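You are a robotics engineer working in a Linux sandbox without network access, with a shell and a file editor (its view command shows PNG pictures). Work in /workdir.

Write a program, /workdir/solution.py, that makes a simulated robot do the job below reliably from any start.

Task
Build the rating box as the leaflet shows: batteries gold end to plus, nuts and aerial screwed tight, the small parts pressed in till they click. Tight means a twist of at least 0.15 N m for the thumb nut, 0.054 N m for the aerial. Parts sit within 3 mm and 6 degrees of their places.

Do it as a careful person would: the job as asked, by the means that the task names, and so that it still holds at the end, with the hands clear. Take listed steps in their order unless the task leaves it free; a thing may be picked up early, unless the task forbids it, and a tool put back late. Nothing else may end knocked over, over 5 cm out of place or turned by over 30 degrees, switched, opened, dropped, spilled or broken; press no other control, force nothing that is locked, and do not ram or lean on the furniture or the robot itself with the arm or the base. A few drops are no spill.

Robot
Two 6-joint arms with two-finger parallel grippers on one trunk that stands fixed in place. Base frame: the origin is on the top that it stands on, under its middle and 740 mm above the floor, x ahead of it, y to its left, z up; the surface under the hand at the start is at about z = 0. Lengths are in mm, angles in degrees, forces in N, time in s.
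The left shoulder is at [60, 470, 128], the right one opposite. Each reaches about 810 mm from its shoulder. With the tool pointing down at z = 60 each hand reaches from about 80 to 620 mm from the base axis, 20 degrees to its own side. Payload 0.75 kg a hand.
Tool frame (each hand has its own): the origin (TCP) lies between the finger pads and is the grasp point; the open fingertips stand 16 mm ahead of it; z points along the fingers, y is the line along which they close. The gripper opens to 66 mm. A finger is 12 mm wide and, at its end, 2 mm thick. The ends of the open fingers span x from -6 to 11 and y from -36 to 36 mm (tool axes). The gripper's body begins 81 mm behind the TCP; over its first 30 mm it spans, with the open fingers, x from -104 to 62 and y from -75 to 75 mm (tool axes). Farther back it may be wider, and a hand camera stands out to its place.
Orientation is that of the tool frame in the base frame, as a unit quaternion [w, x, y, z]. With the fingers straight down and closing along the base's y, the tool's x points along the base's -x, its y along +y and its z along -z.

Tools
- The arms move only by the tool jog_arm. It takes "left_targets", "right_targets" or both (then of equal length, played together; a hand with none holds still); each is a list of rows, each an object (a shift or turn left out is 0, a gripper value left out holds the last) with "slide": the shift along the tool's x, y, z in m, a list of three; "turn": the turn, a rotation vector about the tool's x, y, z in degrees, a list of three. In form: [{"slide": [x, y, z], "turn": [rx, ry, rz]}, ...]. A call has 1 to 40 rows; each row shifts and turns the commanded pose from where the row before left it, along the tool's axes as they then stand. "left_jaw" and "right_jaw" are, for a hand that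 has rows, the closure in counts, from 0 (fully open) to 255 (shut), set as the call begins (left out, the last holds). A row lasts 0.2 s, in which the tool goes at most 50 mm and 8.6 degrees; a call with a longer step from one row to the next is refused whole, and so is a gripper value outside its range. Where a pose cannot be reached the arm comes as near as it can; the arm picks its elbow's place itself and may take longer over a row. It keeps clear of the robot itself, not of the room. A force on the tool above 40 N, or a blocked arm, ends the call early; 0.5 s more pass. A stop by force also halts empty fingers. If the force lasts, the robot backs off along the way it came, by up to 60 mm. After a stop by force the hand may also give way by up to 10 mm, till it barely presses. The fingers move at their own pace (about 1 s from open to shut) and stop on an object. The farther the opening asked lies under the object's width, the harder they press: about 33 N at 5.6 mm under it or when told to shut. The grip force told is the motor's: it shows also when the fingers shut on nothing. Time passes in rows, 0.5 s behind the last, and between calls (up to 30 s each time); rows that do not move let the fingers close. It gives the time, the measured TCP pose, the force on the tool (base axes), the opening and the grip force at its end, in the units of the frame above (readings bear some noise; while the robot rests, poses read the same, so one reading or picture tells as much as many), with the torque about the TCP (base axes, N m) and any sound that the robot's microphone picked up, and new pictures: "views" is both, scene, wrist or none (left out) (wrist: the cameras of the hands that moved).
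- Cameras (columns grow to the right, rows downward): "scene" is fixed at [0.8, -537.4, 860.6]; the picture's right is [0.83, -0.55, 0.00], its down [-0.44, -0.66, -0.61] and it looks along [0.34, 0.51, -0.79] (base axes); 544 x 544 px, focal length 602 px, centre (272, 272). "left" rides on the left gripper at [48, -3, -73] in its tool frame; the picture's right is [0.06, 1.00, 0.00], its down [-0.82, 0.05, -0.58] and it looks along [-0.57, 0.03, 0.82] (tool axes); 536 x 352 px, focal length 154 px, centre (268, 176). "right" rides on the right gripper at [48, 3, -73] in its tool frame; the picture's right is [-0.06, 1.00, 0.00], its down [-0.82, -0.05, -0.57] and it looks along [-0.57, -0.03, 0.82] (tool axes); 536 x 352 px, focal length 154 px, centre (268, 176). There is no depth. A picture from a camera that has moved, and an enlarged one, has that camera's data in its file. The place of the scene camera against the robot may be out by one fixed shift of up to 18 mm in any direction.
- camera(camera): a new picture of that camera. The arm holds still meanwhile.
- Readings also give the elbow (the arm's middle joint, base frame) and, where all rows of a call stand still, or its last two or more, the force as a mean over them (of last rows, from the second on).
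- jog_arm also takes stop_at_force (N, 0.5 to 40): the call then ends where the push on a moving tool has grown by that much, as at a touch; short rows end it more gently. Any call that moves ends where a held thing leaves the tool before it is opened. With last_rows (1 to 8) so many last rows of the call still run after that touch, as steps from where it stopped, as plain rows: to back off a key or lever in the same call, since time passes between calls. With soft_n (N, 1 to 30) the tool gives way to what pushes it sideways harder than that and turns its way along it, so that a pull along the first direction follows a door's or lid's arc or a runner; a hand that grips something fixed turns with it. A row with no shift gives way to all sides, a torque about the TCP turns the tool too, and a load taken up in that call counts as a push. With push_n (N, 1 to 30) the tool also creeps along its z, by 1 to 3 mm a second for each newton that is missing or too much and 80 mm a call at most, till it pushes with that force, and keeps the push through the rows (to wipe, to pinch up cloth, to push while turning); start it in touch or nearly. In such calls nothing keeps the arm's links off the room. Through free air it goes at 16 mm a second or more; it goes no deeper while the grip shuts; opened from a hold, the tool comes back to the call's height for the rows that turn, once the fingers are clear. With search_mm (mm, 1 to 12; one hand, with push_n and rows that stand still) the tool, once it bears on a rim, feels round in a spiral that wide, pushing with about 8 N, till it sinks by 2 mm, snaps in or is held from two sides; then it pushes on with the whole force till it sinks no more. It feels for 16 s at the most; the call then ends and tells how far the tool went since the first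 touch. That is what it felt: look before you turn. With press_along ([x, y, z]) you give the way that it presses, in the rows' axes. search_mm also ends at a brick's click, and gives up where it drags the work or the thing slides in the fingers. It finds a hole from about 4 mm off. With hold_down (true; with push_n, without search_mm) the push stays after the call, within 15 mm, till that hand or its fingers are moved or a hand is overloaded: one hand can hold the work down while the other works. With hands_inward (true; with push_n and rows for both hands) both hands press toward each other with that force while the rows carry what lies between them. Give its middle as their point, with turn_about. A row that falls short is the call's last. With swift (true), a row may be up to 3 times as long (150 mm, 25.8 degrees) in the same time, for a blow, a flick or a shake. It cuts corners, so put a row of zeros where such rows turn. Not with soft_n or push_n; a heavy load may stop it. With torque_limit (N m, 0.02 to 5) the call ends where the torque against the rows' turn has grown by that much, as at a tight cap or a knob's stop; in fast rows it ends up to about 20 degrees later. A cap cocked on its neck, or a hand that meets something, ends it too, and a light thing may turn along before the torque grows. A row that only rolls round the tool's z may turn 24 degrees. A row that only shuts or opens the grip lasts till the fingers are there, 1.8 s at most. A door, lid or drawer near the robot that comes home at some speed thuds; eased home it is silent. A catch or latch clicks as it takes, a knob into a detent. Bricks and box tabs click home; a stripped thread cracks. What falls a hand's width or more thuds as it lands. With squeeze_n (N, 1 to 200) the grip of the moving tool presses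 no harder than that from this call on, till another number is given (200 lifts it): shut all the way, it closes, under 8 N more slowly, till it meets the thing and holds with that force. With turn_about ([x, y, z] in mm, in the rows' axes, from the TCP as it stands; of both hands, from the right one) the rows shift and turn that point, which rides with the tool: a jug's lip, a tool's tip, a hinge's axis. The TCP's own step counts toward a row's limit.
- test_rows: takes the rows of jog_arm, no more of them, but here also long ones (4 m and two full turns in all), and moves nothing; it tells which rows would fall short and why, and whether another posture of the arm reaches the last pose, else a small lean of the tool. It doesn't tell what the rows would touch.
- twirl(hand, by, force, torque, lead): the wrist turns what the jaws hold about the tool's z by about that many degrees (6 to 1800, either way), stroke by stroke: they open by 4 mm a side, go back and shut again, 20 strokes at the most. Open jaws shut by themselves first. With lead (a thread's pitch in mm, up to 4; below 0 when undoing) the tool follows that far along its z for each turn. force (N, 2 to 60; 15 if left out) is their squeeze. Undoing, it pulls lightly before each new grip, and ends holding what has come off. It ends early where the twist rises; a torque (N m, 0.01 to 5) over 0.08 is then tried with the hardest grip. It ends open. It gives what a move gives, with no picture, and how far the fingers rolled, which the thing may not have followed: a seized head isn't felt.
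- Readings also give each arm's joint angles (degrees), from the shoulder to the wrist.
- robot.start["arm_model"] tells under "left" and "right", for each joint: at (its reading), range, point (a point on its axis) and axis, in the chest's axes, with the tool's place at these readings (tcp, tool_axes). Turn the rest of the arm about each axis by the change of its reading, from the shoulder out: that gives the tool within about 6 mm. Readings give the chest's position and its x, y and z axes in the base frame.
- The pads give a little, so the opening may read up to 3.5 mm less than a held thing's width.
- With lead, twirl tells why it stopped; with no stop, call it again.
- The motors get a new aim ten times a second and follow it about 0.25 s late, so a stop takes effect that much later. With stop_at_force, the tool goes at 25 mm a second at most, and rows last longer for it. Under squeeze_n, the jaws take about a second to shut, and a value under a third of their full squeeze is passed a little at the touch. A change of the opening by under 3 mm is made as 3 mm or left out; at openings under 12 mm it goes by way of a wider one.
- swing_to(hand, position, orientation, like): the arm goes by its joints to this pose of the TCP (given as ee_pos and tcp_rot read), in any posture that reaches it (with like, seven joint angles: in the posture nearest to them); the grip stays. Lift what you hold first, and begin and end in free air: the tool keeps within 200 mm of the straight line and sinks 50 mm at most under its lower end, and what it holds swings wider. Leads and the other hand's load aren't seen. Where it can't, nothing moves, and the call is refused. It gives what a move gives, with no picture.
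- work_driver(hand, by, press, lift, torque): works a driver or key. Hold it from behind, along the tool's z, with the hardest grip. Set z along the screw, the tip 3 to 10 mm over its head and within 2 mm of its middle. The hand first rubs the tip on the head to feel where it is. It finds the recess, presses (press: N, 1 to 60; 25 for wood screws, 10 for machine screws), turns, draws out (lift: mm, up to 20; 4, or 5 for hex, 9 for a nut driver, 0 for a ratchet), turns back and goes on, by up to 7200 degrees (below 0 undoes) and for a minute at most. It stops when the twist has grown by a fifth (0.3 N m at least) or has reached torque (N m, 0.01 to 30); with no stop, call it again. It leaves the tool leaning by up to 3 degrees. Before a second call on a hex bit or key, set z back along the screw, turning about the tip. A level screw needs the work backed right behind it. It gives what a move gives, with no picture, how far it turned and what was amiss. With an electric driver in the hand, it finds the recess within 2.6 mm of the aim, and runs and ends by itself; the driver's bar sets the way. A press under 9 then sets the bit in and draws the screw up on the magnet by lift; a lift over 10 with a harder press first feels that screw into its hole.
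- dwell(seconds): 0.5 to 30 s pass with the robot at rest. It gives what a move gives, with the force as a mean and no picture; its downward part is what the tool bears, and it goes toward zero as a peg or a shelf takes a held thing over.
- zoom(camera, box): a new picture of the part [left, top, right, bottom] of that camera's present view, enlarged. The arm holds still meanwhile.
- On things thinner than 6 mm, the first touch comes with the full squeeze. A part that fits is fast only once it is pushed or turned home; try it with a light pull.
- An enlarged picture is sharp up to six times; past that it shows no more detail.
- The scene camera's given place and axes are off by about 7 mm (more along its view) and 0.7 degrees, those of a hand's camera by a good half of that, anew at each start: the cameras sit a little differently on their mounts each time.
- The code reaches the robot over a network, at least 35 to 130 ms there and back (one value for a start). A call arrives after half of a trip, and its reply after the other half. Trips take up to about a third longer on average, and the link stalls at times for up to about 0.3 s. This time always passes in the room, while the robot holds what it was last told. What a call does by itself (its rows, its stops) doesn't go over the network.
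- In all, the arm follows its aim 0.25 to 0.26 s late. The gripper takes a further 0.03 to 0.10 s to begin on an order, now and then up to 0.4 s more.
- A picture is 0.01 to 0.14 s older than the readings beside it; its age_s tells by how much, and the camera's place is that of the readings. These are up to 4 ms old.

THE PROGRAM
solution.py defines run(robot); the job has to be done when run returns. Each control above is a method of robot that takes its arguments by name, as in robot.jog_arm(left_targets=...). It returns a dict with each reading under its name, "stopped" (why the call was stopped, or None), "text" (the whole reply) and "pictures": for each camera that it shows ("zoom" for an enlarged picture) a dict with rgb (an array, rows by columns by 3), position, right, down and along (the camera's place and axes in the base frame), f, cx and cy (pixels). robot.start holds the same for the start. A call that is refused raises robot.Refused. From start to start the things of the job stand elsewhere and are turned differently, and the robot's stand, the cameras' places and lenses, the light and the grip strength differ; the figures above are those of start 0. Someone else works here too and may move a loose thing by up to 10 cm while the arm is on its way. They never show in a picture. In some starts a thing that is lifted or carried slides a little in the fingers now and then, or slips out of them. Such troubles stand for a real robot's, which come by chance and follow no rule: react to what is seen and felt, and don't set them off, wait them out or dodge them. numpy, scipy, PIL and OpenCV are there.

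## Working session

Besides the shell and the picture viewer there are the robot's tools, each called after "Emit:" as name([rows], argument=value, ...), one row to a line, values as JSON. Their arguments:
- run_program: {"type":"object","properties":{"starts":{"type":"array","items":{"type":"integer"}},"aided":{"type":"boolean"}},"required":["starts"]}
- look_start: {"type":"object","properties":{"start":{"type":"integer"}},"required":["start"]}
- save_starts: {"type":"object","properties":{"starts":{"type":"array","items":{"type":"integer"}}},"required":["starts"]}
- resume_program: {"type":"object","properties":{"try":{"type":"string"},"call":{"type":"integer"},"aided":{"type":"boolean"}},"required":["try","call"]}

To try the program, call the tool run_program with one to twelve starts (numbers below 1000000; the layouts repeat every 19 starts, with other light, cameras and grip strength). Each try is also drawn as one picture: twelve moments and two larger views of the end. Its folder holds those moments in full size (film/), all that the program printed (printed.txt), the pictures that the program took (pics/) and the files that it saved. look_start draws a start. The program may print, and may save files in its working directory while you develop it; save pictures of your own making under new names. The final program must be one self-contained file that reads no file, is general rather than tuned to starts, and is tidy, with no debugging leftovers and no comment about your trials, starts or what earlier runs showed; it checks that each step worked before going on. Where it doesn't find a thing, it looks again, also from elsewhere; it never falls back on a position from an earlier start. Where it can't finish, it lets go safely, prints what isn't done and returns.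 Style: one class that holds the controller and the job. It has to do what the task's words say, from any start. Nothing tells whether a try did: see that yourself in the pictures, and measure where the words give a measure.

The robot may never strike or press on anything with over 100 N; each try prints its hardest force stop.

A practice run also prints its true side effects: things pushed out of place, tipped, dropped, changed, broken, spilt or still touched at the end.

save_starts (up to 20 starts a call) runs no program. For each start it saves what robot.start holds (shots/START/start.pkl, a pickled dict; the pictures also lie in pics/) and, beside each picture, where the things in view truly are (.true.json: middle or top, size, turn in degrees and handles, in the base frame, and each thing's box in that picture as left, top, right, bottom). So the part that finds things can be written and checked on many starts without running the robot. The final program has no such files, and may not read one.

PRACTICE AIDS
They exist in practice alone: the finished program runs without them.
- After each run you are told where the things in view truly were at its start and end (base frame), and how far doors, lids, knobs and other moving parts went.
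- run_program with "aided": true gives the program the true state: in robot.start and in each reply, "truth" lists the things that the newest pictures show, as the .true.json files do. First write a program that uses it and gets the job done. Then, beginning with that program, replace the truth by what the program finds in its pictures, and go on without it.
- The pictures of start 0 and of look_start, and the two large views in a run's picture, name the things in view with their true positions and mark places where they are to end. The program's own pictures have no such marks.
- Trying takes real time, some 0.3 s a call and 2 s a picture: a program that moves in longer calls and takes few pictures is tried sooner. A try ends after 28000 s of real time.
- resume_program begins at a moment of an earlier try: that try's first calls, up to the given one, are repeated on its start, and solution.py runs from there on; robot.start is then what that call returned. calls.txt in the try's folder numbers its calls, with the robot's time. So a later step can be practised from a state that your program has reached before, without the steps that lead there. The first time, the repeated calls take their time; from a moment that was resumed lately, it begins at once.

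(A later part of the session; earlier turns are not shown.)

```bash
cd /workdir && cat src/d_class.py
```

```text
# ---------------------------------------------------------------- the controller and the job

JOINT_ERROR = (0.4, 0.4, 0.4, 2.5, 2.5, 2.5)
JOINT_PLAY = np.array([0.08, 0.12, 0.12, 0.6, 0.6, 0.4])
JOINT_GIVE = (0.0, 0.08, 0.12, 1.2, 1.2, 0.0)
BASE_ERROR = (4.0, 4.0, 2.5)
MOUNT_ERROR = (3.5, 3.0, 4.5, 0.3, 0.3, 0.3)
STANDOFF = 42.0  # above a grip, where the hand stops to look
JAW_SLACK = 12.0
STOPOVER_COST = 4.0
FINGER_BOX = [134, 100, 402, 276]
OVERVIEW_BOX = [148, 0, 388, 158]
VIEWS = (  # x, y to the hand's own side, yaw, pitch; the second round looks behind the tall things
    ((250, 120, 0, 0), (310, 120, 0, -25), (310, 370, 0, -25), (250, 370, 0, 0), (190, 300, 0, 10), (160, 120, 0, 10)),
    ((400, 330, -90, -10), (420, 200, -90, -25), (420, 400, -45, -20), (280, 250, -90, -10), (180, 230, -90, -10), (230, 330, 90, 0)))


class RatingBox:
    """Keeps one joint estimate of the arms' errors and the things' poses, and does the job with it."""

    def __init__(self, robot):
        self.robot = robot
        self.covariance = np.zeros((0, 0))
        self.arms = {hand: self.new_arm(hand) for hand in SIDE}
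        self.things = [self.new_thing(kind) for kind in KINDS]
        self.chassis, self.hood, self.board = self.things[:3]
        self.fixtures = [(SHAPES["mast"], pose())] + [(SHAPES["arm base"], pose(*at[:2])) for at in SHOULDER.values()]
        self.clutter = np.ones(GRID_SIZE, bool)
        self.rehearsal = None
        self.clicked = self.box_adrift = False

    def new_slot(self, deviations):
        first = len(self.covariance)
        self.covariance = block_diag(self.covariance, np.diag(np.square(deviations)))
        return slice(first, len(self.covariance))

    def new_thing(self, kind):
        return SimpleNamespace(kind=kind, shape=SHAPES[kind], parent=None, pose=None, slot=self.new_slot(np.zeros(6)),
                               last_place=np.array([300.0, 0.0, 0.0]), lay=pose(), decoys=[], cover=[], fitted=False)

    def new_arm(self, hand):
        start = self.robot.start
        q = read_joints(hand, start)
        mount = inverse(tool_at(hand, q)) @ camera_pose(start["pictures"][hand])
        return SimpleNamespace(
            q=q, aim=q - SAG * weight_torques(hand, q), lead=np.zeros(6), opening=start[hand + "_opening"],
            force=np.zeros(3), torque=np.zeros(3), load=None, errors=np.zeros(21), given_mount=mount, seen_at=q,
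            focus=start["pictures"][hand]["f"], size=np.array(start["pictures"][hand]["rgb"].shape[1::-1]),
            slot=self.new_slot(np.concatenate([JOINT_ERROR, JOINT_PLAY, JOINT_GIVE, BASE_ERROR])),
            camera=SimpleNamespace(parent=hand, pose=mount, slot=self.new_slot(MOUNT_ERROR)))

    # ------------------------------------------------------------ the estimate

    def bend(self, hand, q):
        """How far the joints truly are from these readings."""
        errors = self.arms[hand].errors
        return errors[:6] + errors[6:12] + errors[12:18] * weight_torques(hand, q)

    def locate(self, frame):
        """The true pose of a hand, camera or thing, and how it moves with each estimated error."""
        effects = np.zeros((6, len(self.covariance)))
        if frame is None:
            return np.eye(4), effects
        if isinstance(frame, str):
            arm = self.arms[frame]
            q = arm.q + self.bend(frame, arm.q)
            joints = joint_effects(frame, q)
            effects[:, arm.slot] = np.hstack([joints, joints, joints * weight_torques(frame, arm.q), np.eye(6, 3)])
            return shifted(tool_at(frame, q), *arm.errors[18:]), effects
        parent, effects = self.locate(frame.parent)
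        placed = parent @ frame.pose
        effects = levered(effects, placed[:3, 3] - parent[:3, 3])
        effects[:, frame.slot] += np.kron(np.eye(2), parent[:3, :3])
        return placed, effects

    def where(self, frame):
        return self.locate(frame)[0]

    def holder(self, thing):
        return thing.parent if isinstance(thing.parent, str) else None

    def root(self, thing):
        """The thing at the bottom of the assembly that this one belongs to."""
        return thing if thing.parent is None or self.holder(thing) else self.root(thing.parent)

    def known(self):
        return [thing for thing in self.things if self.root(thing).pose is not None]

    def put(self, thing, parent, placed, deviations):
        """Starts a new estimate of a thing's pose in its parent's frame."""
        thing.parent, thing.pose = parent, placed
        self.pin(thing.slot)
        self.loosen(thing, deviations)

    def pin(self, slot):
        self.covariance[slot] = 0
        self.covariance[:, slot] = 0

    def loosen(self, thing, deviations):
        self.covariance[thing.slot, thing.slot] += np.diag(np.square(deviations))

    def rattle(self, hand, kept):
        """Forgets all but this share of where the joints lie within their play."""
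        arm = self.arms[hand]
        play = slice(arm.slot.start + 6, arm.slot.start + 12)
        arm.errors[6:12] *= kept
        self.covariance[play] *= kept
        self.covariance[:, play] *= kept
        self.covariance[play, play] += np.diag((1 - kept ** 2) * JOINT_PLAY ** 2)

    def snapshot(self):
        frames = self.known() + [arm.camera for arm in self.arms.values()]
        return self.covariance.copy(), [(frame, frame.pose) for frame in frames], [arm.errors.copy() for arm in self.arms.values()]

    def restore(self, snapshot):
        self.covariance, frames, errors = snapshot
        for frame, placed in frames:
            if frame.pose is not None:
                frame.pose = placed
        for arm, each in zip(self.arms.values(), errors):
            arm.errors = each

    def against_camera(self, picture, frame):
        """A frame's pose, and its movement relative to the picture's camera for each estimated error."""
        picture.camera, camera_effects = self.locate(self.arms[picture.hand].camera)
        placed, effects = self.locate(frame)
        return placed, effects - levered(camera_effects, placed[:3, 3] - picture.camera[:3, 3])

    def absorb(self, effects, fit, floor, final=True):
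        """Takes an edge fit into the estimate; floor is the covariance that no fit gets below."""
        damping = np.linalg.inv(np.eye(6) + fit.certainty @ floor)
        certainty, evidence = damping @ fit.certainty, damping @ fit.evidence
        shared = self.covariance @ effects.T
        gain = shared @ np.linalg.inv(np.eye(6) + certainty @ effects @ shared)
        change = gain @ evidence
        for arm in self.arms.values():
            arm.errors += change[arm.slot]
        for frame in self.known() + [arm.camera for arm in self.arms.values()]:
            frame.pose = displaced(frame.pose, change[frame.slot])
        if final:
            covariance = self.covariance - gain @ certainty @ shared.T
            self.covariance = (covariance + covariance.T) / 2

    # ------------------------------------------------------------ seeing

    def develop(self, hand, shot):
        """Turns a hand camera's shot into a picture to measure in."""
        arm = self.arms[hand]
        self.rattle(hand, math.exp(-norm(arm.q - arm.seen_at) / 150 - 0.002))
        arm.seen_at = arm.q
        rgb = cv2.GaussianBlur(shot["rgb"].astype(np.float32), (0, 0), 0.8)
        picture = SimpleNamespace(hand=hand, rgb=rgb, focus=shot["f"], centre=np.array([shot["cx"], shot["cy"]]) - 0.5,
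                                  q=arm.q, camera=arm.camera.pose, free=np.ones(rgb.shape[:2], bool))
        for side in (-1, 1):
            blot(picture.free, picture, finger_slices(arm.opening, side, (16, -44)), 1 + picture.focus / 150)
            blot(picture.free, picture, finger_root(arm.opening, side), 4)
        picture.camera = self.where(arm.camera)
        picture.colours = colour_maps(rgb, picture.free, picture.camera[2, 3] < 250)
        return picture

    def measure_mount(self, pictures):
        """Finds where a camera sits on its hand, from pictures of the fingers at different openings."""
        camera = self.arms[pictures[0][0].hand].camera
        shifts = np.mgrid[-14:14.1:1.4, -11.2:11.3:1.4, -16.8:16.9:1.4].reshape(3, -1).T
        contrast = 0
        for picture, opening in pictures:
            picture.camera, picture.free[:] = camera.pose, True
            lines = finger_edges(opening)[::2]
            normals = edge_offsets(picture, lines[:, :3], lines[:, 3:6], 1)[0]
            normals *= np.sign(((project(picture, lines[:, :3]) - project(picture, finger_core(lines, opening))) * normals)
                               .sum(1, keepdims=True))
            pixels = project(picture, lines[:, :3] - shifts[:, None])
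            light = np.log(picture.rgb.mean(2) + 10)
            outside, inside = (light[pixel_at(light, pixels + 4 * way * normals)[:2]] for way in (1, -1))
            contrast = contrast + np.clip(outside - inside, -0.5, 0.5).mean(1)
        self.put(camera, camera.parent, shifted(camera.pose, *shifts[contrast.argmax()]), MOUNT_ERROR)
        for reach, (picture, opening) in [(5, pictures[0]), (5, pictures[1])] * 2 + [(2, each) for each in pictures]:
            tool, effects = self.against_camera(picture, picture.hand)
            fit = fit_edges(picture, placed_edges(tool, finger_edges(opening)), tool[:3, 3],
                            effects @ self.covariance @ effects.T, np.zeros(6), np.linspace(reach, 1.8, 4))
            self.absorb(effects, fit, np.diag(np.square([0.08, 0.08, 0.08, 0.15, 0.15, 0.15])), final=reach == 2)
        return fit.share > 0.6

    def blocked(self, picture, points, thing, placed):
        """Which of these points on a thing in this pose lie behind another thing, or behind the other hand's fingers."""
        eye = picture.camera[:3, 3]
        covered = np.zeros(len(points), bool)
        pixels = project(picture, points)
        for shape, at in [(other.shape, self.where(other)) for other in self.known() if other is not thing] + [(thing.cover, placed)]:
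            if shape:
                box = project(picture, carry(at, corners(*bounds(shape))))
                if (box.max(0) > pixels.min(0)).all() and (box.min(0) < pixels.max(0)).all():
                    covered |= hidden(shape, carry(inverse(at), points), carry(inverse(at), eye))
        return covered

    def surround(self, picture, thing):
        """How well each pixel would do as the ground round a thing."""
        own = picture.colours[COLOURS.index(OWN_COLOUR[thing.kind])]
        blends_in = thing.parent is self.hood and OWN_COLOUR[thing.kind] == OWN_COLOUR["hood"]
        return np.maximum(picture.colours[-1], 0.7) * (1 - own * (not blends_in))

    def edges_of(self, picture, thing, placed, change):
        """The edges of a thing that the picture would show after this displacement, at its pose before it."""
        moved = displaced(placed, change)
        eye = picture.camera[:3, 3]
        edges = outline(thing.shape, carry(inverse(moved), eye), min(4.0 * norm(placed[:3, 3] - eye) / picture.focus, 3.0))
        edges = edges[in_view(picture, carry(moved, edges[:, :3]))]
        if len(edges):
            edges = edges[~self.blocked(picture, carry(moved, edges[:, :3]), thing, moved)]
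        return placed_edges(placed, edges)

    def match(self, picture, thing, placed, spread, tries, least):
        """Looks for a thing near a pose, by its colours and then its edges.

        Gives None if less than this share of it is in view, and else the best fit, with a score for its colours.
        """
        pattern = pattern_in(picture, thing.shape, placed)
        if pattern is None:
            return None
        clear = ~self.blocked(picture, pattern.points, thing, placed)
        if pattern.weights[clear & in_view(picture, pattern.points)].sum() < least:
            return None
        pattern = SimpleNamespace(points=pattern.points[clear], colours=pattern.colours[clear],
                                  weights=pattern.weights[clear] / pattern.weights[clear].sum())
        origin, surround, chance = placed[:3, 3], self.surround(picture, thing), np.random.default_rng(0)
        reach = np.clip(2.0 * picture.focus / norm(origin - picture.camera[:3, 3]), 3, 10)
        scale = root_of(spread)
        best = SimpleNamespace(merit=-1.0, score=0.0, share=0.0)
        for attempt in range(tries):
            if attempt % 4 == 0:
                start, score = best_change(picture, pattern, origin, spread, surround, chance)
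                edges = self.edges_of(picture, thing, placed, start)
            else:
                start = (attempt > 1) * (best.change + scale @ chance.normal(0, 0.4, 6))
            if (score < 0.56 and not self.holder(thing)) or len(edges) < 12:
                return best
            fit = fit_edges(picture, edges, origin, spread, start, np.linspace(reach * (1 - attempt % 2 / 2) + 0.5, 1.8, 5))
            points = carry(displaced(placed, fit.change) @ inverse(placed), pattern.points)
            fit.seen = pattern.weights @ in_view(picture, points)
            fit.score = 0.5 + (likeness(picture, pattern, points, surround) - 0.5) / max(fit.seen, 0.3)
            fit.merit = fit.score + fit.share - 0.004 * norm(np.linalg.pinv(scale, 1e-4) @ fit.change) ** 2
            best = max(best, fit, key=lambda each: each.merit)
        edges = self.edges_of(picture, thing, placed, best.change)
        if len(edges) >= 12:
            vars(best).update(vars(fit_edges(picture, edges, origin, spread, best.change, (2.5, 1.8, 1.8))))
        return best

    def track(self, picture, thing, least=0.3):
        """Measures a thing that should be in the picture. Gives True, False, or None if too little of it shows."""
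        before = self.snapshot()
        for last in (False, True):
            placed, effects = self.against_camera(picture, thing)
            fit = self.match(picture, thing, placed, effects @ self.covariance @ effects.T, 16, least)
            if fit is None or fit.share < 0.42 or (fit.score < 0.6 and not (self.holder(thing) and fit.share > 0.6)):
                self.restore(before)
                return fit and False
            sight = placed[:3, 3] - picture.camera[:3, 3]
            floor = np.diag(np.square([0.12] * 3 + [math.degrees(0.35 / fit.extent) + 0.03] * 3))
            floor[:3, :3] += np.outer(sight, sight) * (0.5 * norm(sight) / picture.focus / fit.extent + (0.15 if thing.cover else 0.006)) ** 2
            final = last or (norm(fit.change[:3]) < 5 and norm(fit.change[3:]) < 2)
            self.absorb(effects, fit, floor, final)
            if final:
                picture.camera = self.where(self.arms[picture.hand].camera)
                return True

    def open_table(self, picture, but=None):
        """The pixels that neither the robot nor a known thing covers."""
        allowed = picture.free.copy()
        for shape, placed in self.fixtures + [(thing.shape, self.where(thing)) for thing in self.known() if thing is not but]:
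            for solid in shape[:2]:
                top = min(solid.high[2], max(picture.camera[2, 3] - 120, 60))
                blot(allowed, picture, carry(placed, rim_points(solid, top)), 0)
        return allowed

    def levels(self, picture):
        """The heights at which a stray thing may lie, each with the pixels that would show it there."""
        found = [(0.0, self.open_table(picture))]
        for base in [self.hood] if self.hood.fitted else [self.hood, self.chassis] + [self.board] * self.board.fitted:
            if self.root(base).pose is not None and not self.holder(base):
                top = carry(self.where(base), corners(base.shape[0].low, base.shape[0].high)[1::2])
                beside = picture.free.copy()
                blot(beside, picture, top + (0, 0, 10), 0)
                found.append((top[:, 2].mean(), picture.free & ~beside))
        return found

    def spot(self, picture, thing, rests, allowed, tries=1):
        """Where on the table the picture may show this thing: (score, pose), the best first."""
        found = []
        for rest in rests:
            for guess, deviations in table_guesses(picture, thing.kind, rest, allowed, self.surround(picture, thing)):
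                self.put(thing, None, guess, (300, 300, 0, 0, 0, 0))
                effects = self.against_camera(picture, thing)[1]
                spread = effects @ self.covariance @ effects.T
                sideways = np.eye(6)[[0, 1, 5]]
                spread -= spread @ sideways.T @ np.linalg.solve(sideways @ spread @ sideways.T + 1e-3 * np.eye(3), sideways @ spread)
                spread += np.diag(np.square(deviations))
                fit = self.match(picture, thing, guess, spread, tries, 0.35)
                if fit is not None and fit.score > 0.6:
                    flat = displaced(guess, fit.change * (1, 1, 0, 0, 0, 1))
                    edges = 0.3 if tries == 1 else 0.6
                    found.append((((1 - edges) * fit.score + edges * fit.share) * (0.9 + 0.1 * fit.seen), flat))
                thing.pose = None
        return sorted(found, key=lambda each: -each[0])
```

```bash
cd /workdir && cat src/e_motion.py src/f_survey.py
```

```text
    # ------------------------------------------------------------ moving

    def take_in(self, reply):
        for hand, arm in self.arms.items():
            arm.q, arm.opening = read_joints(hand, reply), reply[hand + "_opening"]
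            arm.force, arm.torque = np.array(reply[hand + "_wrist_force"]), np.array(reply[hand + "_wrist_torque"])
        self.clicked |= "snap" in str(reply.get("heard"))
        for arm in self.arms.values():
            thing = arm.load
            if thing is not None and arm.opening < 3:
                self.lose(thing)
                raise RuntimeError(f"the {thing.kind} slipped out of the fingers")
        return reply

    def joints_for(self, hand, tool, near=None):
        """The readings at which the tool truly has this pose."""
        q = joints_at(hand, shifted(tool, *-self.arms[hand].errors[18:]), near)
        if q is None:
            raise RuntimeError("a pose is out of reach")
        return q - self.bend(hand, q)

    def anchor(self, hand, trust=1.0):
        """Reckons from the readings what the arm is being told, when it touches nothing."""
        self.arms[hand].aim = self.arms[hand].aim + trust * (self.bearing(hand) - self.arms[hand].aim)

    def aims_along(self, hand, path):
        """What to tell the joints so that, despite weight and friction, they pass these readings."""
        arm = self.arms[hand]
        aims = []
        for before, q in zip([arm.q] + path, path):
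            arm.lead = np.clip(arm.lead + (q - before) / 0.25, -1, 1)
            aims.append(q - SAG * weight_torques(hand, q) + FRICTION * arm.lead)
        return aims

    def send(self, hand, aims, pace=45.0, rest=1, opening=None, **options):
        """Commands an arm through these aims, at so many mm a row."""
        arm = self.arms[hand]
        rows = []
        for aim in aims:
            rows += rows_between(hand, arm.aim, aim, pace)
            arm.aim = aim
        rows += [{}] * rest
        if opening is not None:
            options[hand + "_jaw"] = jaw_counts(opening)
        for first in range(0, len(rows), 40):
            reply = self.take_in(self.robot.jog_arm(**{hand + "_targets": rows[first:first + 40]}, **options))
            if reply["stopped"]:
                break
        return reply

    def drift(self, hand, aims, trust=1.0, **options):
        """Commands an arm through these aims in free air."""
        reply = self.send(hand, aims, **options)
        self.anchor(hand, trust)
        if reply["stopped"]:
            raise RuntimeError(f"the {hand} arm was stopped: {reply['stopped']}")

    def glide(self, hand, path, **options):
        """Moves through free air along these readings."""
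        self.drift(hand, self.aims_along(hand, path), **options)

    def line_to(self, hand, tool):
        """Readings along a straight way to a pose."""
        start = self.where(hand)
        change = np.concatenate([tool[:3, 3] - start[:3, 3], turn_of(tool[:3, :3] @ start[:3, :3].T)])
        count = 1 + int(norm(change[:3]) / 25 + norm(change[3:]) / 8)
        return [self.joints_for(hand, displaced(start, change * (step + 1) / count), self.arms[hand].q) for step in range(count)]

    def rise(self, hand, by, **options):
        goal = shifted(self.where(hand), z=by)
        for _ in range(3):
            self.glide(hand, self.line_to(hand, goal), **options)
            if (goal - self.where(hand))[2, 3] < 4 + by / 8:
                return

    def set_jaws(self, hand, opening, **options):
        return self.send(hand, [], opening=opening, **options)

    def settle(self, hand, tool, within=0.9, reach=10.0, **options):
        """Comes down onto a pose from above, again and again till it is there. A turn counts as it does at this reach."""
        arm = self.arms[hand]
        for attempt in range(14):
            goal, above = (self.joints_for(hand, shifted(tool, z=lift), arm.q) for lift in (0, 10))
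            arm.lead = np.clip((goal - above) / 0.25, -1, 1)
            top, end = (q - SAG * weight_torques(hand, q) for q in (above, goal))
            shake = [top - FRICTION * (arm.lead - swing * (1 - np.abs(arm.lead))) for swing in (2.2, 2.2, -1.6, -1.6, 1.05, 1.05)]
            self.drift(hand, shake + [end + FRICTION * arm.lead], trust=0.7 if attempt else 1.0, pace=8, **options)
            now = self.where(hand)
            miss = np.append((now - tool)[:3, 3] * (1, 1, 0.3), math.radians(turn_of(now @ inverse(tool))[2]) * reach)
            if norm(miss) < within * (1 + attempt / 12):
                return

    def bearing(self, hand, force=(0, 0, 0), torque=(0, 0, 0)):
        """What the joints have to be told for the tool to bear this load where it stands."""
        arm = self.arms[hand]
        effects = joint_effects(hand, arm.q)
        loads = np.degrees(effects[:3]).T @ force / 1000 + effects[3:].T @ torque
        return arm.q - SAG * weight_torques(hand, arm.q) + FRICTION * arm.lead - GIVE * loads

    def press(self, hand, force, rows=8, **options):
        """Pushes down with this force. Before a firm push the joints are told how far they will give, so that it bears straight."""
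        arm = self.arms[hand]
        aims = [self.bearing(hand, (0, 0, force))] if force >= 10 else []
        down = -tool_at(hand, (aims + [arm.aim])[0])[2, :3]
        reply = self.send(hand, aims, pace=3, rest=rows, push_n=force, press_along=down.tolist(), **options)
        if reply["stopped"] or "search_mm" in options:
            arm.aim = self.bearing(hand, arm.force, arm.torque)
        else:
            told, felt = (tool_at(hand, q) for q in (arm.aim, self.bearing(hand, (0, 0, max(arm.force[2], 0)))))
            arm.aim = joints_at(hand, shifted(told, z=(felt - told)[2, 3]), arm.aim)
        return reply

    def relax(self, hand):
        """Aims the arm at where it stands, so that it presses on nothing and stays there when friction stops holding it."""
        arm = self.arms[hand]
        arm.lead = np.zeros(6)
        for _ in range(3):
            self.send(hand, [self.bearing(hand)], pace=10, rest=2)
            if norm(arm.force) < 4:
                return
            arm.aim = self.bearing(hand, arm.force, arm.torque)

    def roll(self, hand, by, step, opening, **options):
        """Sets the fingers, and then rolls the wrist by so many degrees a row. Gives whether it was stopped."""
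        arm = self.arms[hand]
        count = math.ceil(abs(by) / step)
        rows = [{}] * 2 + [{"turn": [0, 0, by / count]} for _ in range(count)]
        reply = self.take_in(self.robot.jog_arm(**{hand + "_targets": rows, hand + "_jaw": jaw_counts(opening)}, **options))
        arm.aim = arm.q if reply["stopped"] else arm.aim - (0, 0, 0, 0, 0, SIDE[hand] * by)
        return bool(reply["stopped"])

    def room(self, but=()):
        """Height maps of all that stands on the table, widened by each of GAPS."""
        standing = [thing for thing in self.known() if not self.holder(thing) and all(thing is not each for each in but)]
        heights = height_map(self.fixtures + [(thing.shape, self.where(thing)) for thing in standing])
        return [widened(heights, gap) for gap in GAPS]

    def body(self, opening, load=None, grip=None):
        """Points on a hand and what it holds, in the tool's frame, and the headroom that each needs."""
        points = gripper_points(opening)
        margins = 0.1 * (FINGERTIP - points[:, 2])
        if load is not None:
            low, high = bounds(load.shape)
            held = np.mgrid[tuple(slice(one, two, (2 + int((two - one) / 12)) * 1j) for one, two in zip(low, high))]
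            points = np.vstack([points, carry(grip, held.reshape(3, -1).T)])
        return points, np.concatenate([margins, np.zeros(len(points) - len(margins))])

    def travel(self, hand, tool, **options):
        """Goes to a pose in free air, over whatever stands in between."""
        arm = self.arms[hand]
        goal = self.joints_for(hand, tool)
        room = self.room()
        points, margins = self.body(arm.opening, arm.load, arm.load and arm.load.pose)

        def gap(one, two, headroom):
            steps = np.linspace(one, two, 3 + int(np.abs(two - one).max() / 1.5))
            clouds = np.array([carry(shifted(tool_at(hand, q + self.bend(hand, q)), *arm.errors[18:]), points) for q in steps])
            return clearance(room, clouds, margins + headroom).min()

        ways = []
        for back, fold in ((0, 0), (4, 0), (8, 0), (14, 3), (20, 8), (28, 20), (36, 36)):
            ends = [np.clip(q + (0, -back, fold, 0, back - fold, 0), JOINT_LOW, JOINT_HIGH) for q in (arm.q, goal)]
            merit = min(gap(*ends, 22), 14 + 5 * min(gap(arm.q, ends[0], 0), gap(ends[1], goal, 0), 2))
            ways.append((merit - 0.05 * back, ends + [goal] if back else [goal]))
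            if merit == GAPS[-1]:
                break
        self.glide(hand, max(ways, key=lambda way: way[0])[1], **options)

    def park(self, hand):
        side = SIDE[hand]
        goal = pointing_down(230, side * 430, 250)
        if norm((self.where(hand) - goal)[:3, 3]) > 40:
            self.travel(hand, goal)

    # ------------------------------------------------------------ looking round

    def shoot(self, hand, box=None):
        reply = self.robot.zoom(camera=hand, box=box) if box else self.robot.camera(camera=hand)
        return self.develop(hand, next(iter(reply["pictures"].values())))

    def look_at(self, hand, points, margin=8.0, zoom=3.0):
        """An enlarged picture that holds these points with so many mm round them."""
        arm = self.arms[hand]
        whole = SimpleNamespace(camera=self.where(arm.camera), focus=arm.focus, centre=arm.size / 2)
        pixels = np.clip(project(whole, np.vstack([points + shift for shift in corners((-margin,) * 3, (margin,) * 3)])), 0, arm.size)
        size = arm.size * np.clip((np.ptp(pixels, axis=0) / arm.size).max(), 1 / zoom, 1)
        corner = np.clip((pixels.min(0) + pixels.max(0) - size) / 2, 0, arm.size - size)
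        return self.shoot(hand, np.rint([*corner, *(corner + size)]).astype(int).tolist())

    def calibrate(self, hand):
        """Measures where the hand's camera sits, over a plain part of the table."""
        arm = self.arms[hand]
        for x, y, yaw in ((200, 400, 0), (300, 420, -60), (280, 280, 50)):
            self.travel(hand, pointing_down(x, SIDE[hand] * y, 260, SIDE[hand] * yaw))
            pictures = []
            for opening in (10, FULL_OPENING):
                self.set_jaws(hand, opening, rest=3)
                pictures.append((self.shoot(hand, FINGER_BOX), arm.opening))
            arm.camera.pose = arm.given_mount
            if self.measure_mount(pictures):
                return
        raise RuntimeError(f"the {hand} camera does not show the fingers clearly")

    def overview(self, hand, x, y, yaw, pitch):
        """Takes a picture from high up and measures the large things in it."""
        self.travel(hand, pointing_down(x, SIDE[hand] * y, 270, SIDE[hand] * yaw, pitch))
        picture = self.shoot(hand, OVERVIEW_BOX)
        if self.box_adrift:
            before = self.snapshot()
            self.loosen(self.chassis, (45, 45, 0, 0, 0, 10))
            if self.track(picture, self.hood if self.hood.fitted else self.chassis, 0.7):
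                self.box_adrift = False
            else:
                self.restore(before)
            return picture
        for thing in (self.chassis, self.hood):
            if thing.pose is None:
                found = self.spot(picture, thing, laid_out(thing.kind), self.open_table(picture))
                if found and found[0][0] > 0.76:
                    self.put(thing, None, found[0][1], on_table(thing.kind, 30, 5))
            if thing.pose is not None and not self.holder(thing):
                self.track(picture, thing)
        return picture

    def recalled(self, pictures):
        """Goes through earlier pictures, with the estimate put back to the posture in which each was taken."""
        for picture in pictures:
            arm = self.arms[picture.hand]
            now, arm.q = arm.q, picture.q
            self.rattle(picture.hand, 0)
            picture.camera = self.where(arm.camera)
            yield picture
            arm.q = now
            self.rattle(picture.hand, 0)

    def sightings(self, pictures, wanted, astray, tries):
        """Where the pictures, taken together, show the wanted things: (score, kind, pose), the best first."""
        seen = []
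        for picture in self.recalled(pictures):
            picture.levels = self.levels(picture)[:None if astray else 1]
            for kind, thing in {thing.kind: thing for thing in wanted}.items():
                for level, (height, allowed) in enumerate(picture.levels):
                    rests = any_rest(kind) if astray else laid_out(kind)
                    rests = [shifted(resting(kind, rest), z=height) for rest in rests] if level else rests
                    seen += [SimpleNamespace(kind=kind, score=score, pose=placed, centre=middle_of(thing.shape, placed), level=level, picture=picture)
                             for score, placed in self.spot(picture, thing, rests, allowed, tries)]
        ranked = []
        for one in seen:
            alike = [other for other in seen if other.kind == one.kind and norm(other.centre - one.centre) < 24
                     and norm(other.pose[2] - one.pose[2]) < 0.1]
            scores = []
            for picture in pictures:
                allowed = picture.levels[one.level][1]
                rows, columns, inside = pixel_at(allowed, project(picture, one.centre + corners((-12, -12, 0), (12, 12, 0))))
                near = [other.score for other in alike if other.picture is picture]
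                if near or (inside & allowed[rows, columns]).all():
                    scores.append(max(near, default=0.55))
            doubts = sum(norm(one.centre - decoy) < 20 for thing in wanted for decoy in thing.decoys)
            ranked.append((0.5 * one.score + 0.5 * np.mean(scores) - 0.05 * doubts, one.kind, one.pose))
        return sorted(ranked, key=lambda each: -each[0])

    def sort_out(self, pictures, wanted, astray=False, tries=1):
        """Gives each wanted thing the free place at which the pictures show it best. Gives whether one could be measured there."""
        for score, kind, placed in self.sightings(pictures, wanted, astray, tries):
            thing = next((each for each in wanted if each.kind == kind and each.pose is None), None)
            centre = middle_of(SHAPES[kind], placed)
            taken = any(distance_to(other.shape, carry(inverse(self.where(other)), centre[None]))[0]
                        < (16 if not astray else 3 if other.kind in LARGE else 10) for other in self.known())
            if thing is not None and score > 0.7 and not taken:
                self.put(thing, None, placed, (8, 8, 0.7, 1.5, 1.5, 5) if astray else on_table(kind, 8, 5))
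        return any([self.track(picture, thing, 0.7) for picture in self.recalled(pictures) for thing in wanted if thing.pose is not None])

    def map_table(self, pictures):
        """Notes where the table is not plain, and finds the leaflet by the part of it that it covers."""
        points = grid_points()
        plain, bare, paper = np.zeros((3, *GRID_SIZE), bool)
        for picture in self.recalled(pictures):
            allowed = self.open_table(picture)
            rough = cv2.morphologyEx(np.log(picture.rgb.mean(2) + 10), cv2.MORPH_GRADIENT, np.ones((5, 5))) > 0.14
            rows, columns, inside = pixel_at(allowed, project(picture, points))
            wood, pale = (inside & (allowed & (picture.colours[COLOURS.index(name)] > 0.3))[rows, columns] for name in ("wood", "pale"))
            plain |= widened((~wood | rough[rows, columns]).astype(np.uint8), 6) == 0
            bare |= wood
            paper |= pale
        self.clutter = ~plain & (widened(height_map([(self.hood.shape, self.hood.pose)]), 24) == 0)
        foot = leaflet_foot(np.where(bare, -1.0, paper))
        if foot is not None:
            self.fixtures.append((SHAPES["leaflet"], foot @ pose(ry=-LEAFLET_LEAN)))

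    def survey(self):
        """Finds all the things on the table."""
        pictures = []
        mapped = False
        for views in VIEWS:
            for hand in SIDE:
                pictures += [self.overview(hand, *view) for view in views]
                self.park(hand)
            if self.chassis.pose is None or self.hood.pose is None:
                continue
            if not mapped:
                self.map_table(pictures)
                mapped = True
            self.sort_out(pictures, [thing for thing in self.things if thing.pose is None])
            if len(self.known()) == len(self.things):
                return
        if not mapped:
            raise RuntimeError("the chassis or the hood is nowhere to be seen")

    def lose(self, thing):
        """Forgets where a thing is, but for the place at which to begin looking for it."""
        thing.last_place = self.where(thing)[:3, 3]
        for arm in self.arms.values():
            if arm.load is thing:
                arm.load = None
        thing.parent = thing.pose = None

    def examine(self, thing):
        """Finds out how a thing lies, from near by and from two sides. Gives whether it is there at all."""
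        centre = middle_of(thing.shape, thing.pose)
        room, body = self.room(), self.body(FULL_OPENING)
        views = [(hand, pitch, pointing_down(*centre, yaw, pitch) @ pose(x=-12, z=-60))
                 for hand in SIDE for yaw in range(0, 360, 30) for pitch in PITCHES]
        pictures = []
        for wanted in (0, -32):
            cost, hand, tool = cheapest((self.strain(hand, tool, room, body) + abs(pitch - wanted) / 4, hand, tool) for hand, pitch, tool in views)
            if math.isfinite(cost):
                self.park(OTHER[hand])
                self.travel(hand, tool, opening=FULL_OPENING)
                pictures.append(self.look_at(hand, centre[None], 15 + np.ptp(bounds(thing.shape), axis=0).max() / 2))
        self.lose(thing)
        if self.sort_out(pictures, [thing], True, 8):
            return True
        thing.pose = None
        thing.decoys.append(centre)
        return False

    def find(self, thing):
        """Looks for a thing all over the table and the box, first where it last was."""
        def distance(choice):
            hand, (x, y, yaw, pitch) = choice
            middle = carry(pointing_down(x, SIDE[hand] * y, 0, SIDE[hand] * yaw), (5 * pitch - 30, 0, 0))
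            return norm((middle - thing.last_place)[:2]) + abs(yaw)

        pictures = []
        for hand, view in sorted(((hand, view) for hand in SIDE for views in VIEWS for view in views), key=distance):
            self.park(OTHER[hand])
            pictures.append(self.overview(hand, *view))
            if thing.kind in ("chassis", "hood"):
                if thing.pose is not None and not self.box_adrift:
                    return
            elif len(pictures) % 3 == 0:
                self.sort_out(pictures[-6:], [thing], True)
                if thing.pose is not None and self.examine(thing):
                    return
        thing.decoys = []
        raise RuntimeError(f"the {thing.kind} is nowhere to be seen")
```

```bash
cd /workdir && cat src/g_plan.py src/i_job.py; cat dev/devbox.py
```

```text
    # ------------------------------------------------------------ choosing how to carry a thing

    def strain(self, hand, tool, room, body):
        """How awkward a tool pose and the way down to it are; infinite if they cannot be had."""
        if abs(tool[2, 1]) > 0.15 or tool[2, 2] > -0.5:
            return math.inf
        postures = [joints_at(hand, shifted(tool, *-self.arms[hand].errors[18:] + (0, 0, lift))) for lift in (0, STANDOFF + 10)]
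        if any(q is None for q in postures):
            return math.inf
        slack = np.minimum(postures - JOINT_LOW * (1, 1, 1, 1, 0, 1), JOINT_HIGH - postures).min(0) - (5, 3, 4, 10, 18, 12)
        gap = clearance(room, carry(tool, body[0]), body[1])
        if slack.min() < 0 or gap < 0:
            return math.inf
        lean = math.degrees(math.acos(min(-tool[2, 2], 1)))
        tight = np.square(ramp(slack, np.array([20, 10, 30, 40, 25, 40]), 0)) @ (1, 1, 5, 1, 1, 1)
        return (lean / 25) ** 2 + tight + 12 / (2 + gap) + 0.001 * abs(postures[0][5]) + 0.004 * abs(postures[0][3])

    def takes(self, thing, placed, room):
        """The best way to take a thing that lies in this pose, for each hand and grip."""
        bodies, best = {}, {}
        for name, drawback, spun, tool in grips_of(thing.kind, placed):
            grip = inverse(spun) @ tool
            if name not in bodies:
                bodies[name] = self.body(width_of(thing.kind, grip) + JAW_SLACK)
            palm = bodies[name][0][bodies[name][0][:, 2] < -50]
            for hand in SIDE:
                cost = drawback + self.strain(hand, tool, room, bodies[name])
                if cost < best.get((hand, name), (math.inf,))[0] and distance_to(thing.shape, carry(grip, palm)).min() > 8:
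                    best[hand, name] = (cost, hand, spun, grip)
        return sorted(best.values(), key=lambda take: take[0])

    def placing(self, thing, hand, grip, target, room):
        """How awkward it is to bring a thing that is held so to a target, and the best pose for it there."""
        body = self.body(width_of(thing.kind, grip) + JAW_SLACK / 2)
        return cheapest((self.strain(hand, goal @ grip, room, body), goal) for goal in variants(thing.kind, target))

    def stopovers(self, thing, seat, room):
        """Poses on free table at which a thing might be put down on its way."""
        here = self.where(thing)
        spots = np.mgrid[90:531:20, -400:401:20, 0:1].reshape(3, -1).T
        hands = [min(SHOULDER.values(), key=lambda shoulder: norm(shoulder - each[:3, 3])) for each in (here, seat)]
        reach = np.array([np.linalg.norm((spots - shoulder)[:, :2], axis=1) for shoulder in hands])
        effort = (np.abs(reach - 380) ** 3).sum(0) + 1000 * np.linalg.norm(spots - here[:3, 3], axis=1)
        margin = 8 if thing.kind == "hood" else 24
        low, high = bounds(thing.shape)
        footprint = np.mgrid[tuple(slice(one - margin, two + margin, 9j if two - one < 99 else 50j) for one, two in zip(low, high))]
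        taken = self.clutter | (room[2] > 0)
        found = []
        for rest in safe_rests(thing.kind, thing.lay if self.holder(thing) else here):
            free = ~taken[cells_of(spots[:, None] + carry(rest, footprint.reshape(3, -1).T))].any(1)
            chosen = []
            for index in np.flatnonzero(free)[np.argsort(effort[free])]:
                if all(norm(spots[index] - spots[other]) > 30 + 5 * len(chosen) for other in chosen):
                    chosen.append(index)
                    if len(chosen) == (14 if stands(thing.kind, rest) else 7):
                        break
            found += [pose(*spots[index]) @ rest for index in chosen]
        return found + [thing.lay] * (thing is self.board and bool(self.holder(thing)))

    def plan(self, thing, seat):
        """The next move on the easiest way to a thing's seat. A move with no goal passes the thing to the other hand."""
        room, here = self.room(but=(thing,)), self.where(thing)
        stops = functools.cache(lambda: self.stopovers(thing, seat, room))
        ways = {}

        def from_hand(hand, grip, spare):
            """The cost, the next goal and whether that is the seat, with so many stopovers to spare."""
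            key = hand, spare, (grip.round(1) + 0.0).tobytes()
            if key not in ways:
                cost, goal = self.placing(thing, hand, grip, seat, room)
                best = math.inf if thing.kind in THREADS and grip[2, 2] > -0.995 else cost, goal, True
                if thing.kind in PASSABLE and grip[2, 2] > 0.8:
                    cost = 10 * (1 - grip[2, 2]) + from_hand(OTHER[hand], upright_grip(thing.kind), spare)[0]
                    best = cheapest([best, (STOPOVER_COST + cost, None, False)])
                for index, stop in enumerate(stops() if spare else ()):
                    cost, goal = self.placing(thing, hand, grip, stop, room)
                    if STOPOVER_COST + cost < best[0]:
                        best = cheapest([best, (STOPOVER_COST + cost + from_stop(index, spare - 1), goal, False)])
                ways[key] = best
            return ways[key]

        @functools.cache
        def from_stop(index, spare):
            return first_move(self.takes(thing, stops()[index], room), spare).cost

        def first_move(takes, spare):
            best = SimpleNamespace(cost=math.inf)
            for cost, hand, spun, grip in takes:
                if cost < best.cost:
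                    onward, goal, final = from_hand(hand, grip, spare)
                    if cost + onward < best.cost:
                        best = SimpleNamespace(cost=cost + onward, hand=hand, start=spun, grip=grip, goal=goal, final=final)
            return best

        takes = [(0.0, thing.parent, here, inverse(thing.pose))] if self.holder(thing) else self.takes(thing, here, room)
        for spare, limit in enumerate((8, 25, math.inf)):
            move = first_move(takes, spare)
            if move.cost < limit:
                return move
        raise RuntimeError(f"no hand can bring the {thing.kind} to its place")

    def meeting(self, giver, held, grips):
        """A pose in mid-air for a thing held so, and the one of these grips for the other hand, with both cameras looking down."""
        def merit(choice):
            tools = {giver: choice[0] @ held, OTHER[giver]: choice[0] @ choice[1]}
            postures = [joints_at(hand, tool) for hand, tool in tools.items()]
            if any(q is None for q in postures):
                return -math.inf
            slack = np.minimum(postures - JOINT_LOW * (1, 1, 1, 1, 0, 1), JOINT_HIGH - postures) * (1, 1, 1, 0.5, 1, 0.5)
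            return slack.min() + 5 * sum(tool[2, 0] for tool in tools.values())

        places = [pose(x, 0, 230, rx=90 * SIDE[giver]) @ pose(rz=roll) for x in (250, 270, 290) for roll in range(0, 360, 15)]
        return max(((placed, grip) for placed in places for grip in grips), key=merit)

    # ------------------------------------------------------------ the job

    def advance(self, thing, base, seat):
        """Makes the next move that brings a thing nearer to its seat."""
        if self.box_adrift:
            self.find(self.chassis)
        if thing.pose is None:
            self.find(thing)
        move = self.plan(thing, self.where(base) @ seat)
        hand = move.hand
        target = inverse(self.where(base)) @ move.goal if move.final else None
        if not self.holder(thing):
            miss, lean = self.offset(thing, base, seat)
            if move.final and (thing.parent is base or (thing.kind in THREADS and norm(miss[:2]) < 7 and lean < 10)):
                self.come_back(hand, thing, base, target, move.grip)
                return
            self.rehearsal = None
            if move.final and thing.kind in ("board", "hood"):
                self.rehearse(thing, move)
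            self.pick(thing, move)
        if move.goal is None:
            self.hand_over(hand, thing)
        elif not move.final:
            self.set_down(hand, thing, move.goal)
        elif not self.insert(hand, thing, base, target):
            self.put_aside(thing)
            self.lose(thing)
            raise RuntimeError(f"the {thing.kind} would not go in")
        elif thing.kind in THREADS:
            self.screw(hand, thing, base, target, ENTRIES[thing.kind][1])
        else:
            self.let_go(hand, thing, base, target, (0.4, 0.4, 1, 0.3, 0.3, 0.1) if thing is self.hood else (0.5, 0.5, 2, 2, 2, 1))
            self.secure(hand, thing, base, target)

    def back_off(self):
        """Lifts the hands clear of whatever they may be touching."""
        for hand in SIDE:
            self.anchor(hand)
            if self.where(hand)[2, 3] < 130:
                self.send(hand, self.aims_along(hand, self.line_to(hand, shifted(self.where(hand), z=40))), pace=15)
                self.anchor(hand)

    def install(self, kind, base, seat):
        """Does one step of the leaflet, starting over from the present state after each setback."""
        spare = [thing for thing in self.things if thing.kind == kind and not thing.fitted]
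        goal = (self.where(base) @ seat)[:3, 3]
        thing = min(spare, key=lambda each: math.inf if each.pose is None else norm(self.where(each)[:3, 3] - goal))
        for _ in range(14):
            try:
                self.advance(thing, base, seat)
            except (RuntimeError, self.robot.Refused) as setback:
                print(f"{kind}: {setback}")
                self.back_off()
            if thing.fitted:
                return
        raise RuntimeError(f"the {kind} could not be fitted")

    def leave(self, hand):
        """Puts down what the hand holds, on free table or else right below it, and takes the hand out of the way."""
        thing = self.arms[hand].load
        try:
            if thing is not None:
                self.put_aside(thing)
        except (RuntimeError, self.robot.Refused):
            if self.holder(thing):
                self.anchor(hand)
                for _ in range(4):
                    self.press(hand, 4, 25)
                self.let_go(hand, thing, None, self.where(thing), (3, 3, 3, 5, 5, 5))
        self.park(hand)

    def run(self):
        try:
            for hand in SIDE:
                self.calibrate(hand)
            self.survey()
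            for kind, base, seat in STEPS:
                self.install(kind, getattr(self, base), seat)
        except (RuntimeError, self.robot.Refused) as failure:
            print(f"Giving up: {failure}")
        for hand in SIDE:
            try:
                self.leave(hand)
            except (RuntimeError, self.robot.Refused) as failure:
                print(f"The {hand} hand is not parked: {failure}")
        missing = [thing.kind for thing in self.things[1:] if not thing.fitted]
        print(f"Not fitted: {', '.join(missing)}." if missing else "The rating box is built.")


def run(robot):
    RatingBox(robot).run()
"""dev only: logging subclass, checkpoints"""
import sys; sys.path[:0]=['/workdir']
import re, pickle, os, time, traceback
from box import *
from harness import Log
from PIL import Image, ImageDraw
def overlay(b,pic,things=None,text=''):
    im=(255*(pic.rgb.clip(0,255)/255)**.75).astype(np.uint8)
    im[cv2.morphologyEx(pic.free.astype(np.uint8),cv2.MORPH_GRADIENT,np.ones((2,2)))>0]=(0,200,255)
    eye=pic.camera[:3,3]
    for t in things or b.known():
        W=b.where(t); L=outline(t.shape,carry(inverse(W),eye),max(.3,3*norm(W[:3,3]-eye)/pic.focus)); P=carry(W,L[:,:3])
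        if not len(P) or not in_view(pic,P).any(): continue
        r,c,i=pixel_at(pic.free,project(pic,P[~b.blocked(pic,P,t,W)])); im[r[i],c[i]]=(255,0,255)
    im=Image.fromarray(im); ImageDraw.Draw(im).text((3,3),text,fill=(255,255,0)); return im
KIND={'rating box chassis':'chassis','circuit board':'board','rating box hood':'hood','radio module':'radio','thumb nut':'nut','volume knob':'knob','lamp lens':'lens'}
kind_of=lambda n:KIND.get(n,n.split()[0])
class Dev(RatingBox):
    npic=0; keep=False; truth=()
    def __getstate__(s): return {k:v for k,v in s.__dict__.items() if k not in('robot','pic')}
    def log(s,*a):
        with open('log.txt','a') as f: print(s.robot.n,*a,file=f)
    def save(s,name):
        s.calls=s.robot.n; pickle.dump(s,open(name+'.pkl','wb')); s.log('SAVED',name)
    def take_in(s,reply):
        s.reply=reply
        if reply['stopped'] or reply.get('heard') or 'strokes' in reply: s.log('REPLY',reply['stopped'],reply.get('heard'),reply.get('fingers rolled',''))
        r=super().take_in(reply)
        return r
    def shoot(s,hand,box=None):
        reply = s.robot.zoom(camera=hand, box=box) if box else s.robot.camera(camera=hand)
        s.truth=reply.get('truth',()); s.npic+=1
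        s.pic=s.develop(hand, next(iter(reply["pictures"].values()))); s.pic.n=s.npic; s.pic.notes=''
        s.draw(s.pic); return s.pic
    def draw(s,pic): os.makedirs('ov',exist_ok=True); overlay(s,pic,text=f'{pic.n} {pic.hand} {pic.notes}').save(f'ov/{pic.n:03d}.jpg',quality=88)
    def match(s,*a): s.lastmatch=r=super().match(*a); return r
    def track(s,pic,thing,*a,**k):
        before=s.against_camera(pic,thing)[0]; before=inverse(pic.camera)@before; s.lastshare=None
        r=super().track(pic,thing,*a,**k)
        if r is not None:
            after=s.against_camera(pic,thing)[0]; d=twist_of(inverse(pose(*after[:3,3]))@after@inverse(pic.camera@before)@pose(*after[:3,3]))
            s.log(f' pic{pic.n} {thing.kind} {r} score {s.lastmatch.score:.2f} share {s.lastmatch.share:.2f} moved',d.round(1))
            pic.notes+=f' {thing.kind}:{int(r)}'; s.draw(pic)
            if s.keep and norm((after-pic.camera)[:3,3])<260:
                os.makedirs('tr',exist_ok=True); pickle.dump((SimpleNamespace(rgb=pic.rgb.astype(np.float16),free=pic.free,focus=pic.focus,centre=pic.centre,camera=pic.camera.copy()),after,thing.parent if isinstance(thing.parent,str) else None),open(f'tr/{pic.n:03d}_{thing.kind}.pkl','wb'))
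        return r
    def settle(s,hand,tool,*a,**k):
        n=s.robot.n; r=super().settle(hand,tool,*a,**k); W=s.where(hand)
        s.log(' settle',s.robot.n-n,(W-tool)[:3,3].round(1),turn_of(W@inverse(tool)).round(1)); return r
    cur=None
    def truez(s,th):
        T=[t for t in s.truth if kind_of(t['name'])==th.kind and norm(np.subtract(t['centre'],s.where(th)[:3,3])[:2])<30] if th.pose is not None else []
        return [(t['centre'][2],t['tilt']) for t in T]
    def off(s):
        if not s.cur or len(s.cur)!=3: return ''
        th,base,seat=s.cur
        if th.pose is None or s.root(base).pose is None: return 'lost'
        G=s.where(base)@seat; W=s.where(th); C=s.where(s.chassis)[:3,:3]
        return f'off {(C.T@(W-G)[:3,3]).round(1)} lean {s.offset(th,base,seat)[1]:.1f}'
    def plan(s,thing,*a,**k):
        t=time.time(); m=super().plan(thing,*a,**k); G=m.goal
        s.log(f'PLAN {thing.kind} {m.hand} cost {m.cost:.1f} final {m.final} from',m.start[:3,3].round(),'to',None if G is None else G[:3,3].round(),f'pitch {math.degrees(math.acos(min(1,-(m.start@m.grip)[2,2]))):.0f} {time.time()-t:.0f}s'); s.move=m; return m
    def clasp(s,hand,thing,*a):
        r=super().clasp(hand,thing,*a); s.log(f'CLASP {thing.kind} {r} open {s.arms[hand].opening} pad',carry(thing.pose,(0,0,HOLDS[thing.kind][0])).round(1)); return r
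    drops=()
    def travel(s,hand,tool,**k):
        th=s.arms[hand].load
        if th is None or s.step not in s.drops: return super().travel(hand,tool,**k)
        s.drops=[d for d in s.drops if d!=s.step]; rb=s.robot; key=hand+'_targets'; n=np.random.default_rng(rb.n).integers(2,6)
        class Once:
            def __getattr__(_,a): return getattr(rb,a)
            def jog_arm(_,**kw):
                s.robot=rb; rows=kw[key]; rb.jog_arm(**{key:rows[:n]}); r=rb.jog_arm(**{key:rows[n:n+2]+[{}]*3,hand+'_jaw':0}); s.take_in(r); s.lose(th); s.setbacks=getattr(s,'setbacks',0)-1
                s.log('DROPPED',th.kind,'from',th.last_place.round()); raise RuntimeError('dropped')
        s.robot=Once(); super().travel(hand,tool,**k)
    def find(s,th):
        n=s.npic
        try: super().find(th)
        finally:
            T=[(t['centre'],t['tilt']) for t in s.robot.camera(camera='scene').get('truth',[])+list(s.truth) if kind_of(t['name'])==th.kind]
            s.log('FOUND',th.kind,None if th.pose is None else (middle_of(th.shape,s.where(th)).round().tolist(),round(math.degrees(math.acos(np.clip(s.where(th)[2,2],-1,1))))),f'pics {n+1}-{s.npic}','true',sorted(set(map(str,T))))
    def sightings(s,pictures,wanted,astray,tries):
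        r=super().sightings(pictures,wanted,astray,tries)
        if astray:
            o={}
            for a,k,p in r: o.setdefault((round(math.degrees(math.acos(np.clip(p[2,2],-1,1)))),tuple((middle_of(SHAPES[k],p)/(30,30,20)).round())),(round(float(a),2),middle_of(SHAPES[k],p).round().astype(int).tolist()))
            s.log('SIGHTED' if tries==1 else 'EXAMINE',[p.n for p in pictures],[(v[0],k[0],v[1]) for k,v in o.items()][:4])
        return r
    def insert(s,hand,thing,base,seat):
        s.cur=thing,base,seat; r=super().insert(hand,thing,base,seat); return r
    def hover(s,hand,thing,base,seat,within,*a):
        super().hover(hand,thing,base,seat,within,*a)
        if within<1: s.log('HOVER',s.off(),'pad',carry(thing.pose,(0,0,HOLDS[thing.kind][0])).round(1),'q',s.arms[hand].q.round(),'truetilt',[t['tilt'] for t in s.truth if kind_of(t['name'])==thing.kind])
    def gauge(s,*a):
        m=super().gauge(*a); s.log('GAUGE',(s.where(s.chassis)[:3,:3].T@m).round(1),'pic',s.npic,'true',s.truez(a[1])); return m
    def press(s,hand,force,rows=8,**k):
        r=super().press(hand,force,rows,**k)
        s.log(f'PUSH {force} {"search" if "search_mm" in k else ""}',s.off(),'F',s.arms[hand].force,'open',s.arms[hand].opening,'click' if s.clicked else '',*re.findall(r'since the first touch.*',r['text'])); return r
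    def receive(s,taker,thing,grip):
        z=thing.pose[2,3]; s.log('RECEIVE held',thing.pose[:3,3].round(1),'grip z',grip[2,3].round(1)); 
        try: super().receive(taker,thing,grip)
        finally: s.log('RECEIVED',thing.parent,s.lastheld)
    def loosen(s,thing,d):
        if getattr(thing,'cover',0): s.lastheld=thing.pose[:3,3].round(1); s.log(' held',s.lastheld)
        super().loosen(thing,d)
    lastheld=None
    def set_down(s,hand,thing,goal):
        s.cur=None; s.log('SETDOWN',thing.kind,goal[:3,3].round()); super().set_down(hand,thing,goal)
    def let_go(s,hand,thing,*a):
        W=s.where(hand); z=s.where(thing)[2,3]; super().let_go(hand,thing,*a); s.log('LETGO z',round(z,1),'rose',(s.where(hand)-W)[:3,3].round(1))
    def inspect(s,hand,thing,base,seat):
        r=super().inspect(hand,thing,base,seat); s.log('INSPECT',s.off(),'pic',s.npic,'true',s.truez(thing)); return r
    def roll(s,hand,by,step,opening,**k):
        r=super().roll(hand,by,step,opening,**k); s.felt=getattr(s,'felt',[])+[s.arms[hand].torque[2]]; return r
    def run_down(s,hand,*a):
        s.felt=[]; W=s.where(hand); r=super().run_down(hand,*a); s.log('RUNDOWN',round(r),np.array(s.felt),'from z',W[2,3].round(1),'drift',(s.where(hand)-W)[:3,3].round(1)); return r
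    def tighten(s,hand,*a):
        s.felt=[]; W=s.where(hand); r=super().tighten(hand,*a); s.log('TIGHTEN',round(r,3),np.array(s.felt),'from z',W[2,3].round(1),'drift',(s.where(hand)-W)[:3,3].round(1)); return r
    def back_off(s):
        s.log('SETBACK',traceback.format_exc().strip().split('\n')[-1],[f.name for f in traceback.extract_tb(sys.exc_info()[2]) if 'box.py' in f.filename and 'devbox' not in f.filename][2:]); s.setbacks=getattr(s,'setbacks',0)+1
        s.save(f'setback{s.robot.n}')
        if s.setbacks>s.patience: raise SystemError('too many setbacks')
        super().back_off()
    patience=6; stop=99
    def install(s,kind,base,seat):
        i=sum(t.fitted for t in s.things)
        if i>=s.stop: raise SystemError('stop')
        s.step=i; s.cur=None
        if s.skip: s.setbacks=0
        s.log(f'STEP {i} {kind}')
        try: super().install(kind,base,seat)
        except SystemError:
            if not s.skip or kind in('board','hood'): raise
            for h in SIDE: s.leave(h)
            th=[t for t in s.things if t.kind==kind and not t.fitted][0]; th.fitted=True; s.log('SKIPPED',kind)
        s.log('TRUE',tell(s,kind)); s.save(f'done{i}')
    skip=False; step=-1
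    def survey(s):
        super().survey(); s.log('SURVEY missing',[t.kind for t in s.things if t.pose is None]); s.save('surveyed')
def resume(robot,path):
    b=pickle.load(open('/workdir/runs/'+path+'.pkl','rb')); b.robot=Log(robot); b.robot.n=b.calls; open('offset','w').write(str(b.calls)); b.setbacks=0
    vars(b).setdefault('rehearsal',None); vars(b).setdefault('box_adrift',False); b.clicked=False
    for a in b.arms.values(): vars(a).setdefault('torque',np.zeros(3))
    for t in b.things:
        t.shape=SHAPES[t.kind]; vars(t).setdefault("cover",[]); vars(t).setdefault("lay",pose()); vars(t).setdefault("decoys",[]); vars(t).setdefault('last_place',np.array([300.,0,0]))
    return b
def tell(b,*kinds):
    """true pose of things relative to the true chassis"""
    T=b.robot.camera(camera='scene').get('truth',[])+list(b.truth)
    T=list({(t['name'],round(t['centre'][0]/9),round(t['centre'][1]/9)):t for t in T[::-1]}.values())
    ch=[t for t in T if 'chassis' in t['name']]
    if not ch: return ''
    C=pose(*ch[-1]['centre'][:2],0,rz=ch[-1]['yaw']); s=f"chassis {ch[-1]['centre'][:2]} {ch[-1]['yaw']}"
    for t in T:
        if kind_of(t['name']) in kinds and abs(carry(inverse(C),t['centre'])[1])<40: s+=f" | {kind_of(t['name'])} {carry(inverse(C),t['centre']).round()} yaw {wrap(t['yaw']-heading(C)):.0f} tilt {t['tilt']}"
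    return s
def go(robot,path=None,**k):
    t0=time.time(); c0=time.process_time(); b=resume(robot,path) if path else Dev(Log(robot)); vars(b).update(k)
    try:
        if path:
            for kind,base,seat in STEPS[sum(t.fitted for t in b.things):]: b.install(kind,getattr(b,base),seat)
            for h in SIDE: b.park(h)
        else: b.run()
    except SystemError: pass
    except Exception: b.log("CRASH",traceback.format_exc()[-700:])
    b.log('END',sum(t.fitted for t in b.things),'fitted, setbacks',getattr(b,'setbacks',0),'pics',b.npic,f'wall {time.time()-t0:.0f} robot {b.robot.t:.0f} cpu {time.process_time()-c0:.0f}'); b.log('FINAL',tell(b,*KINDS[1:]))
```

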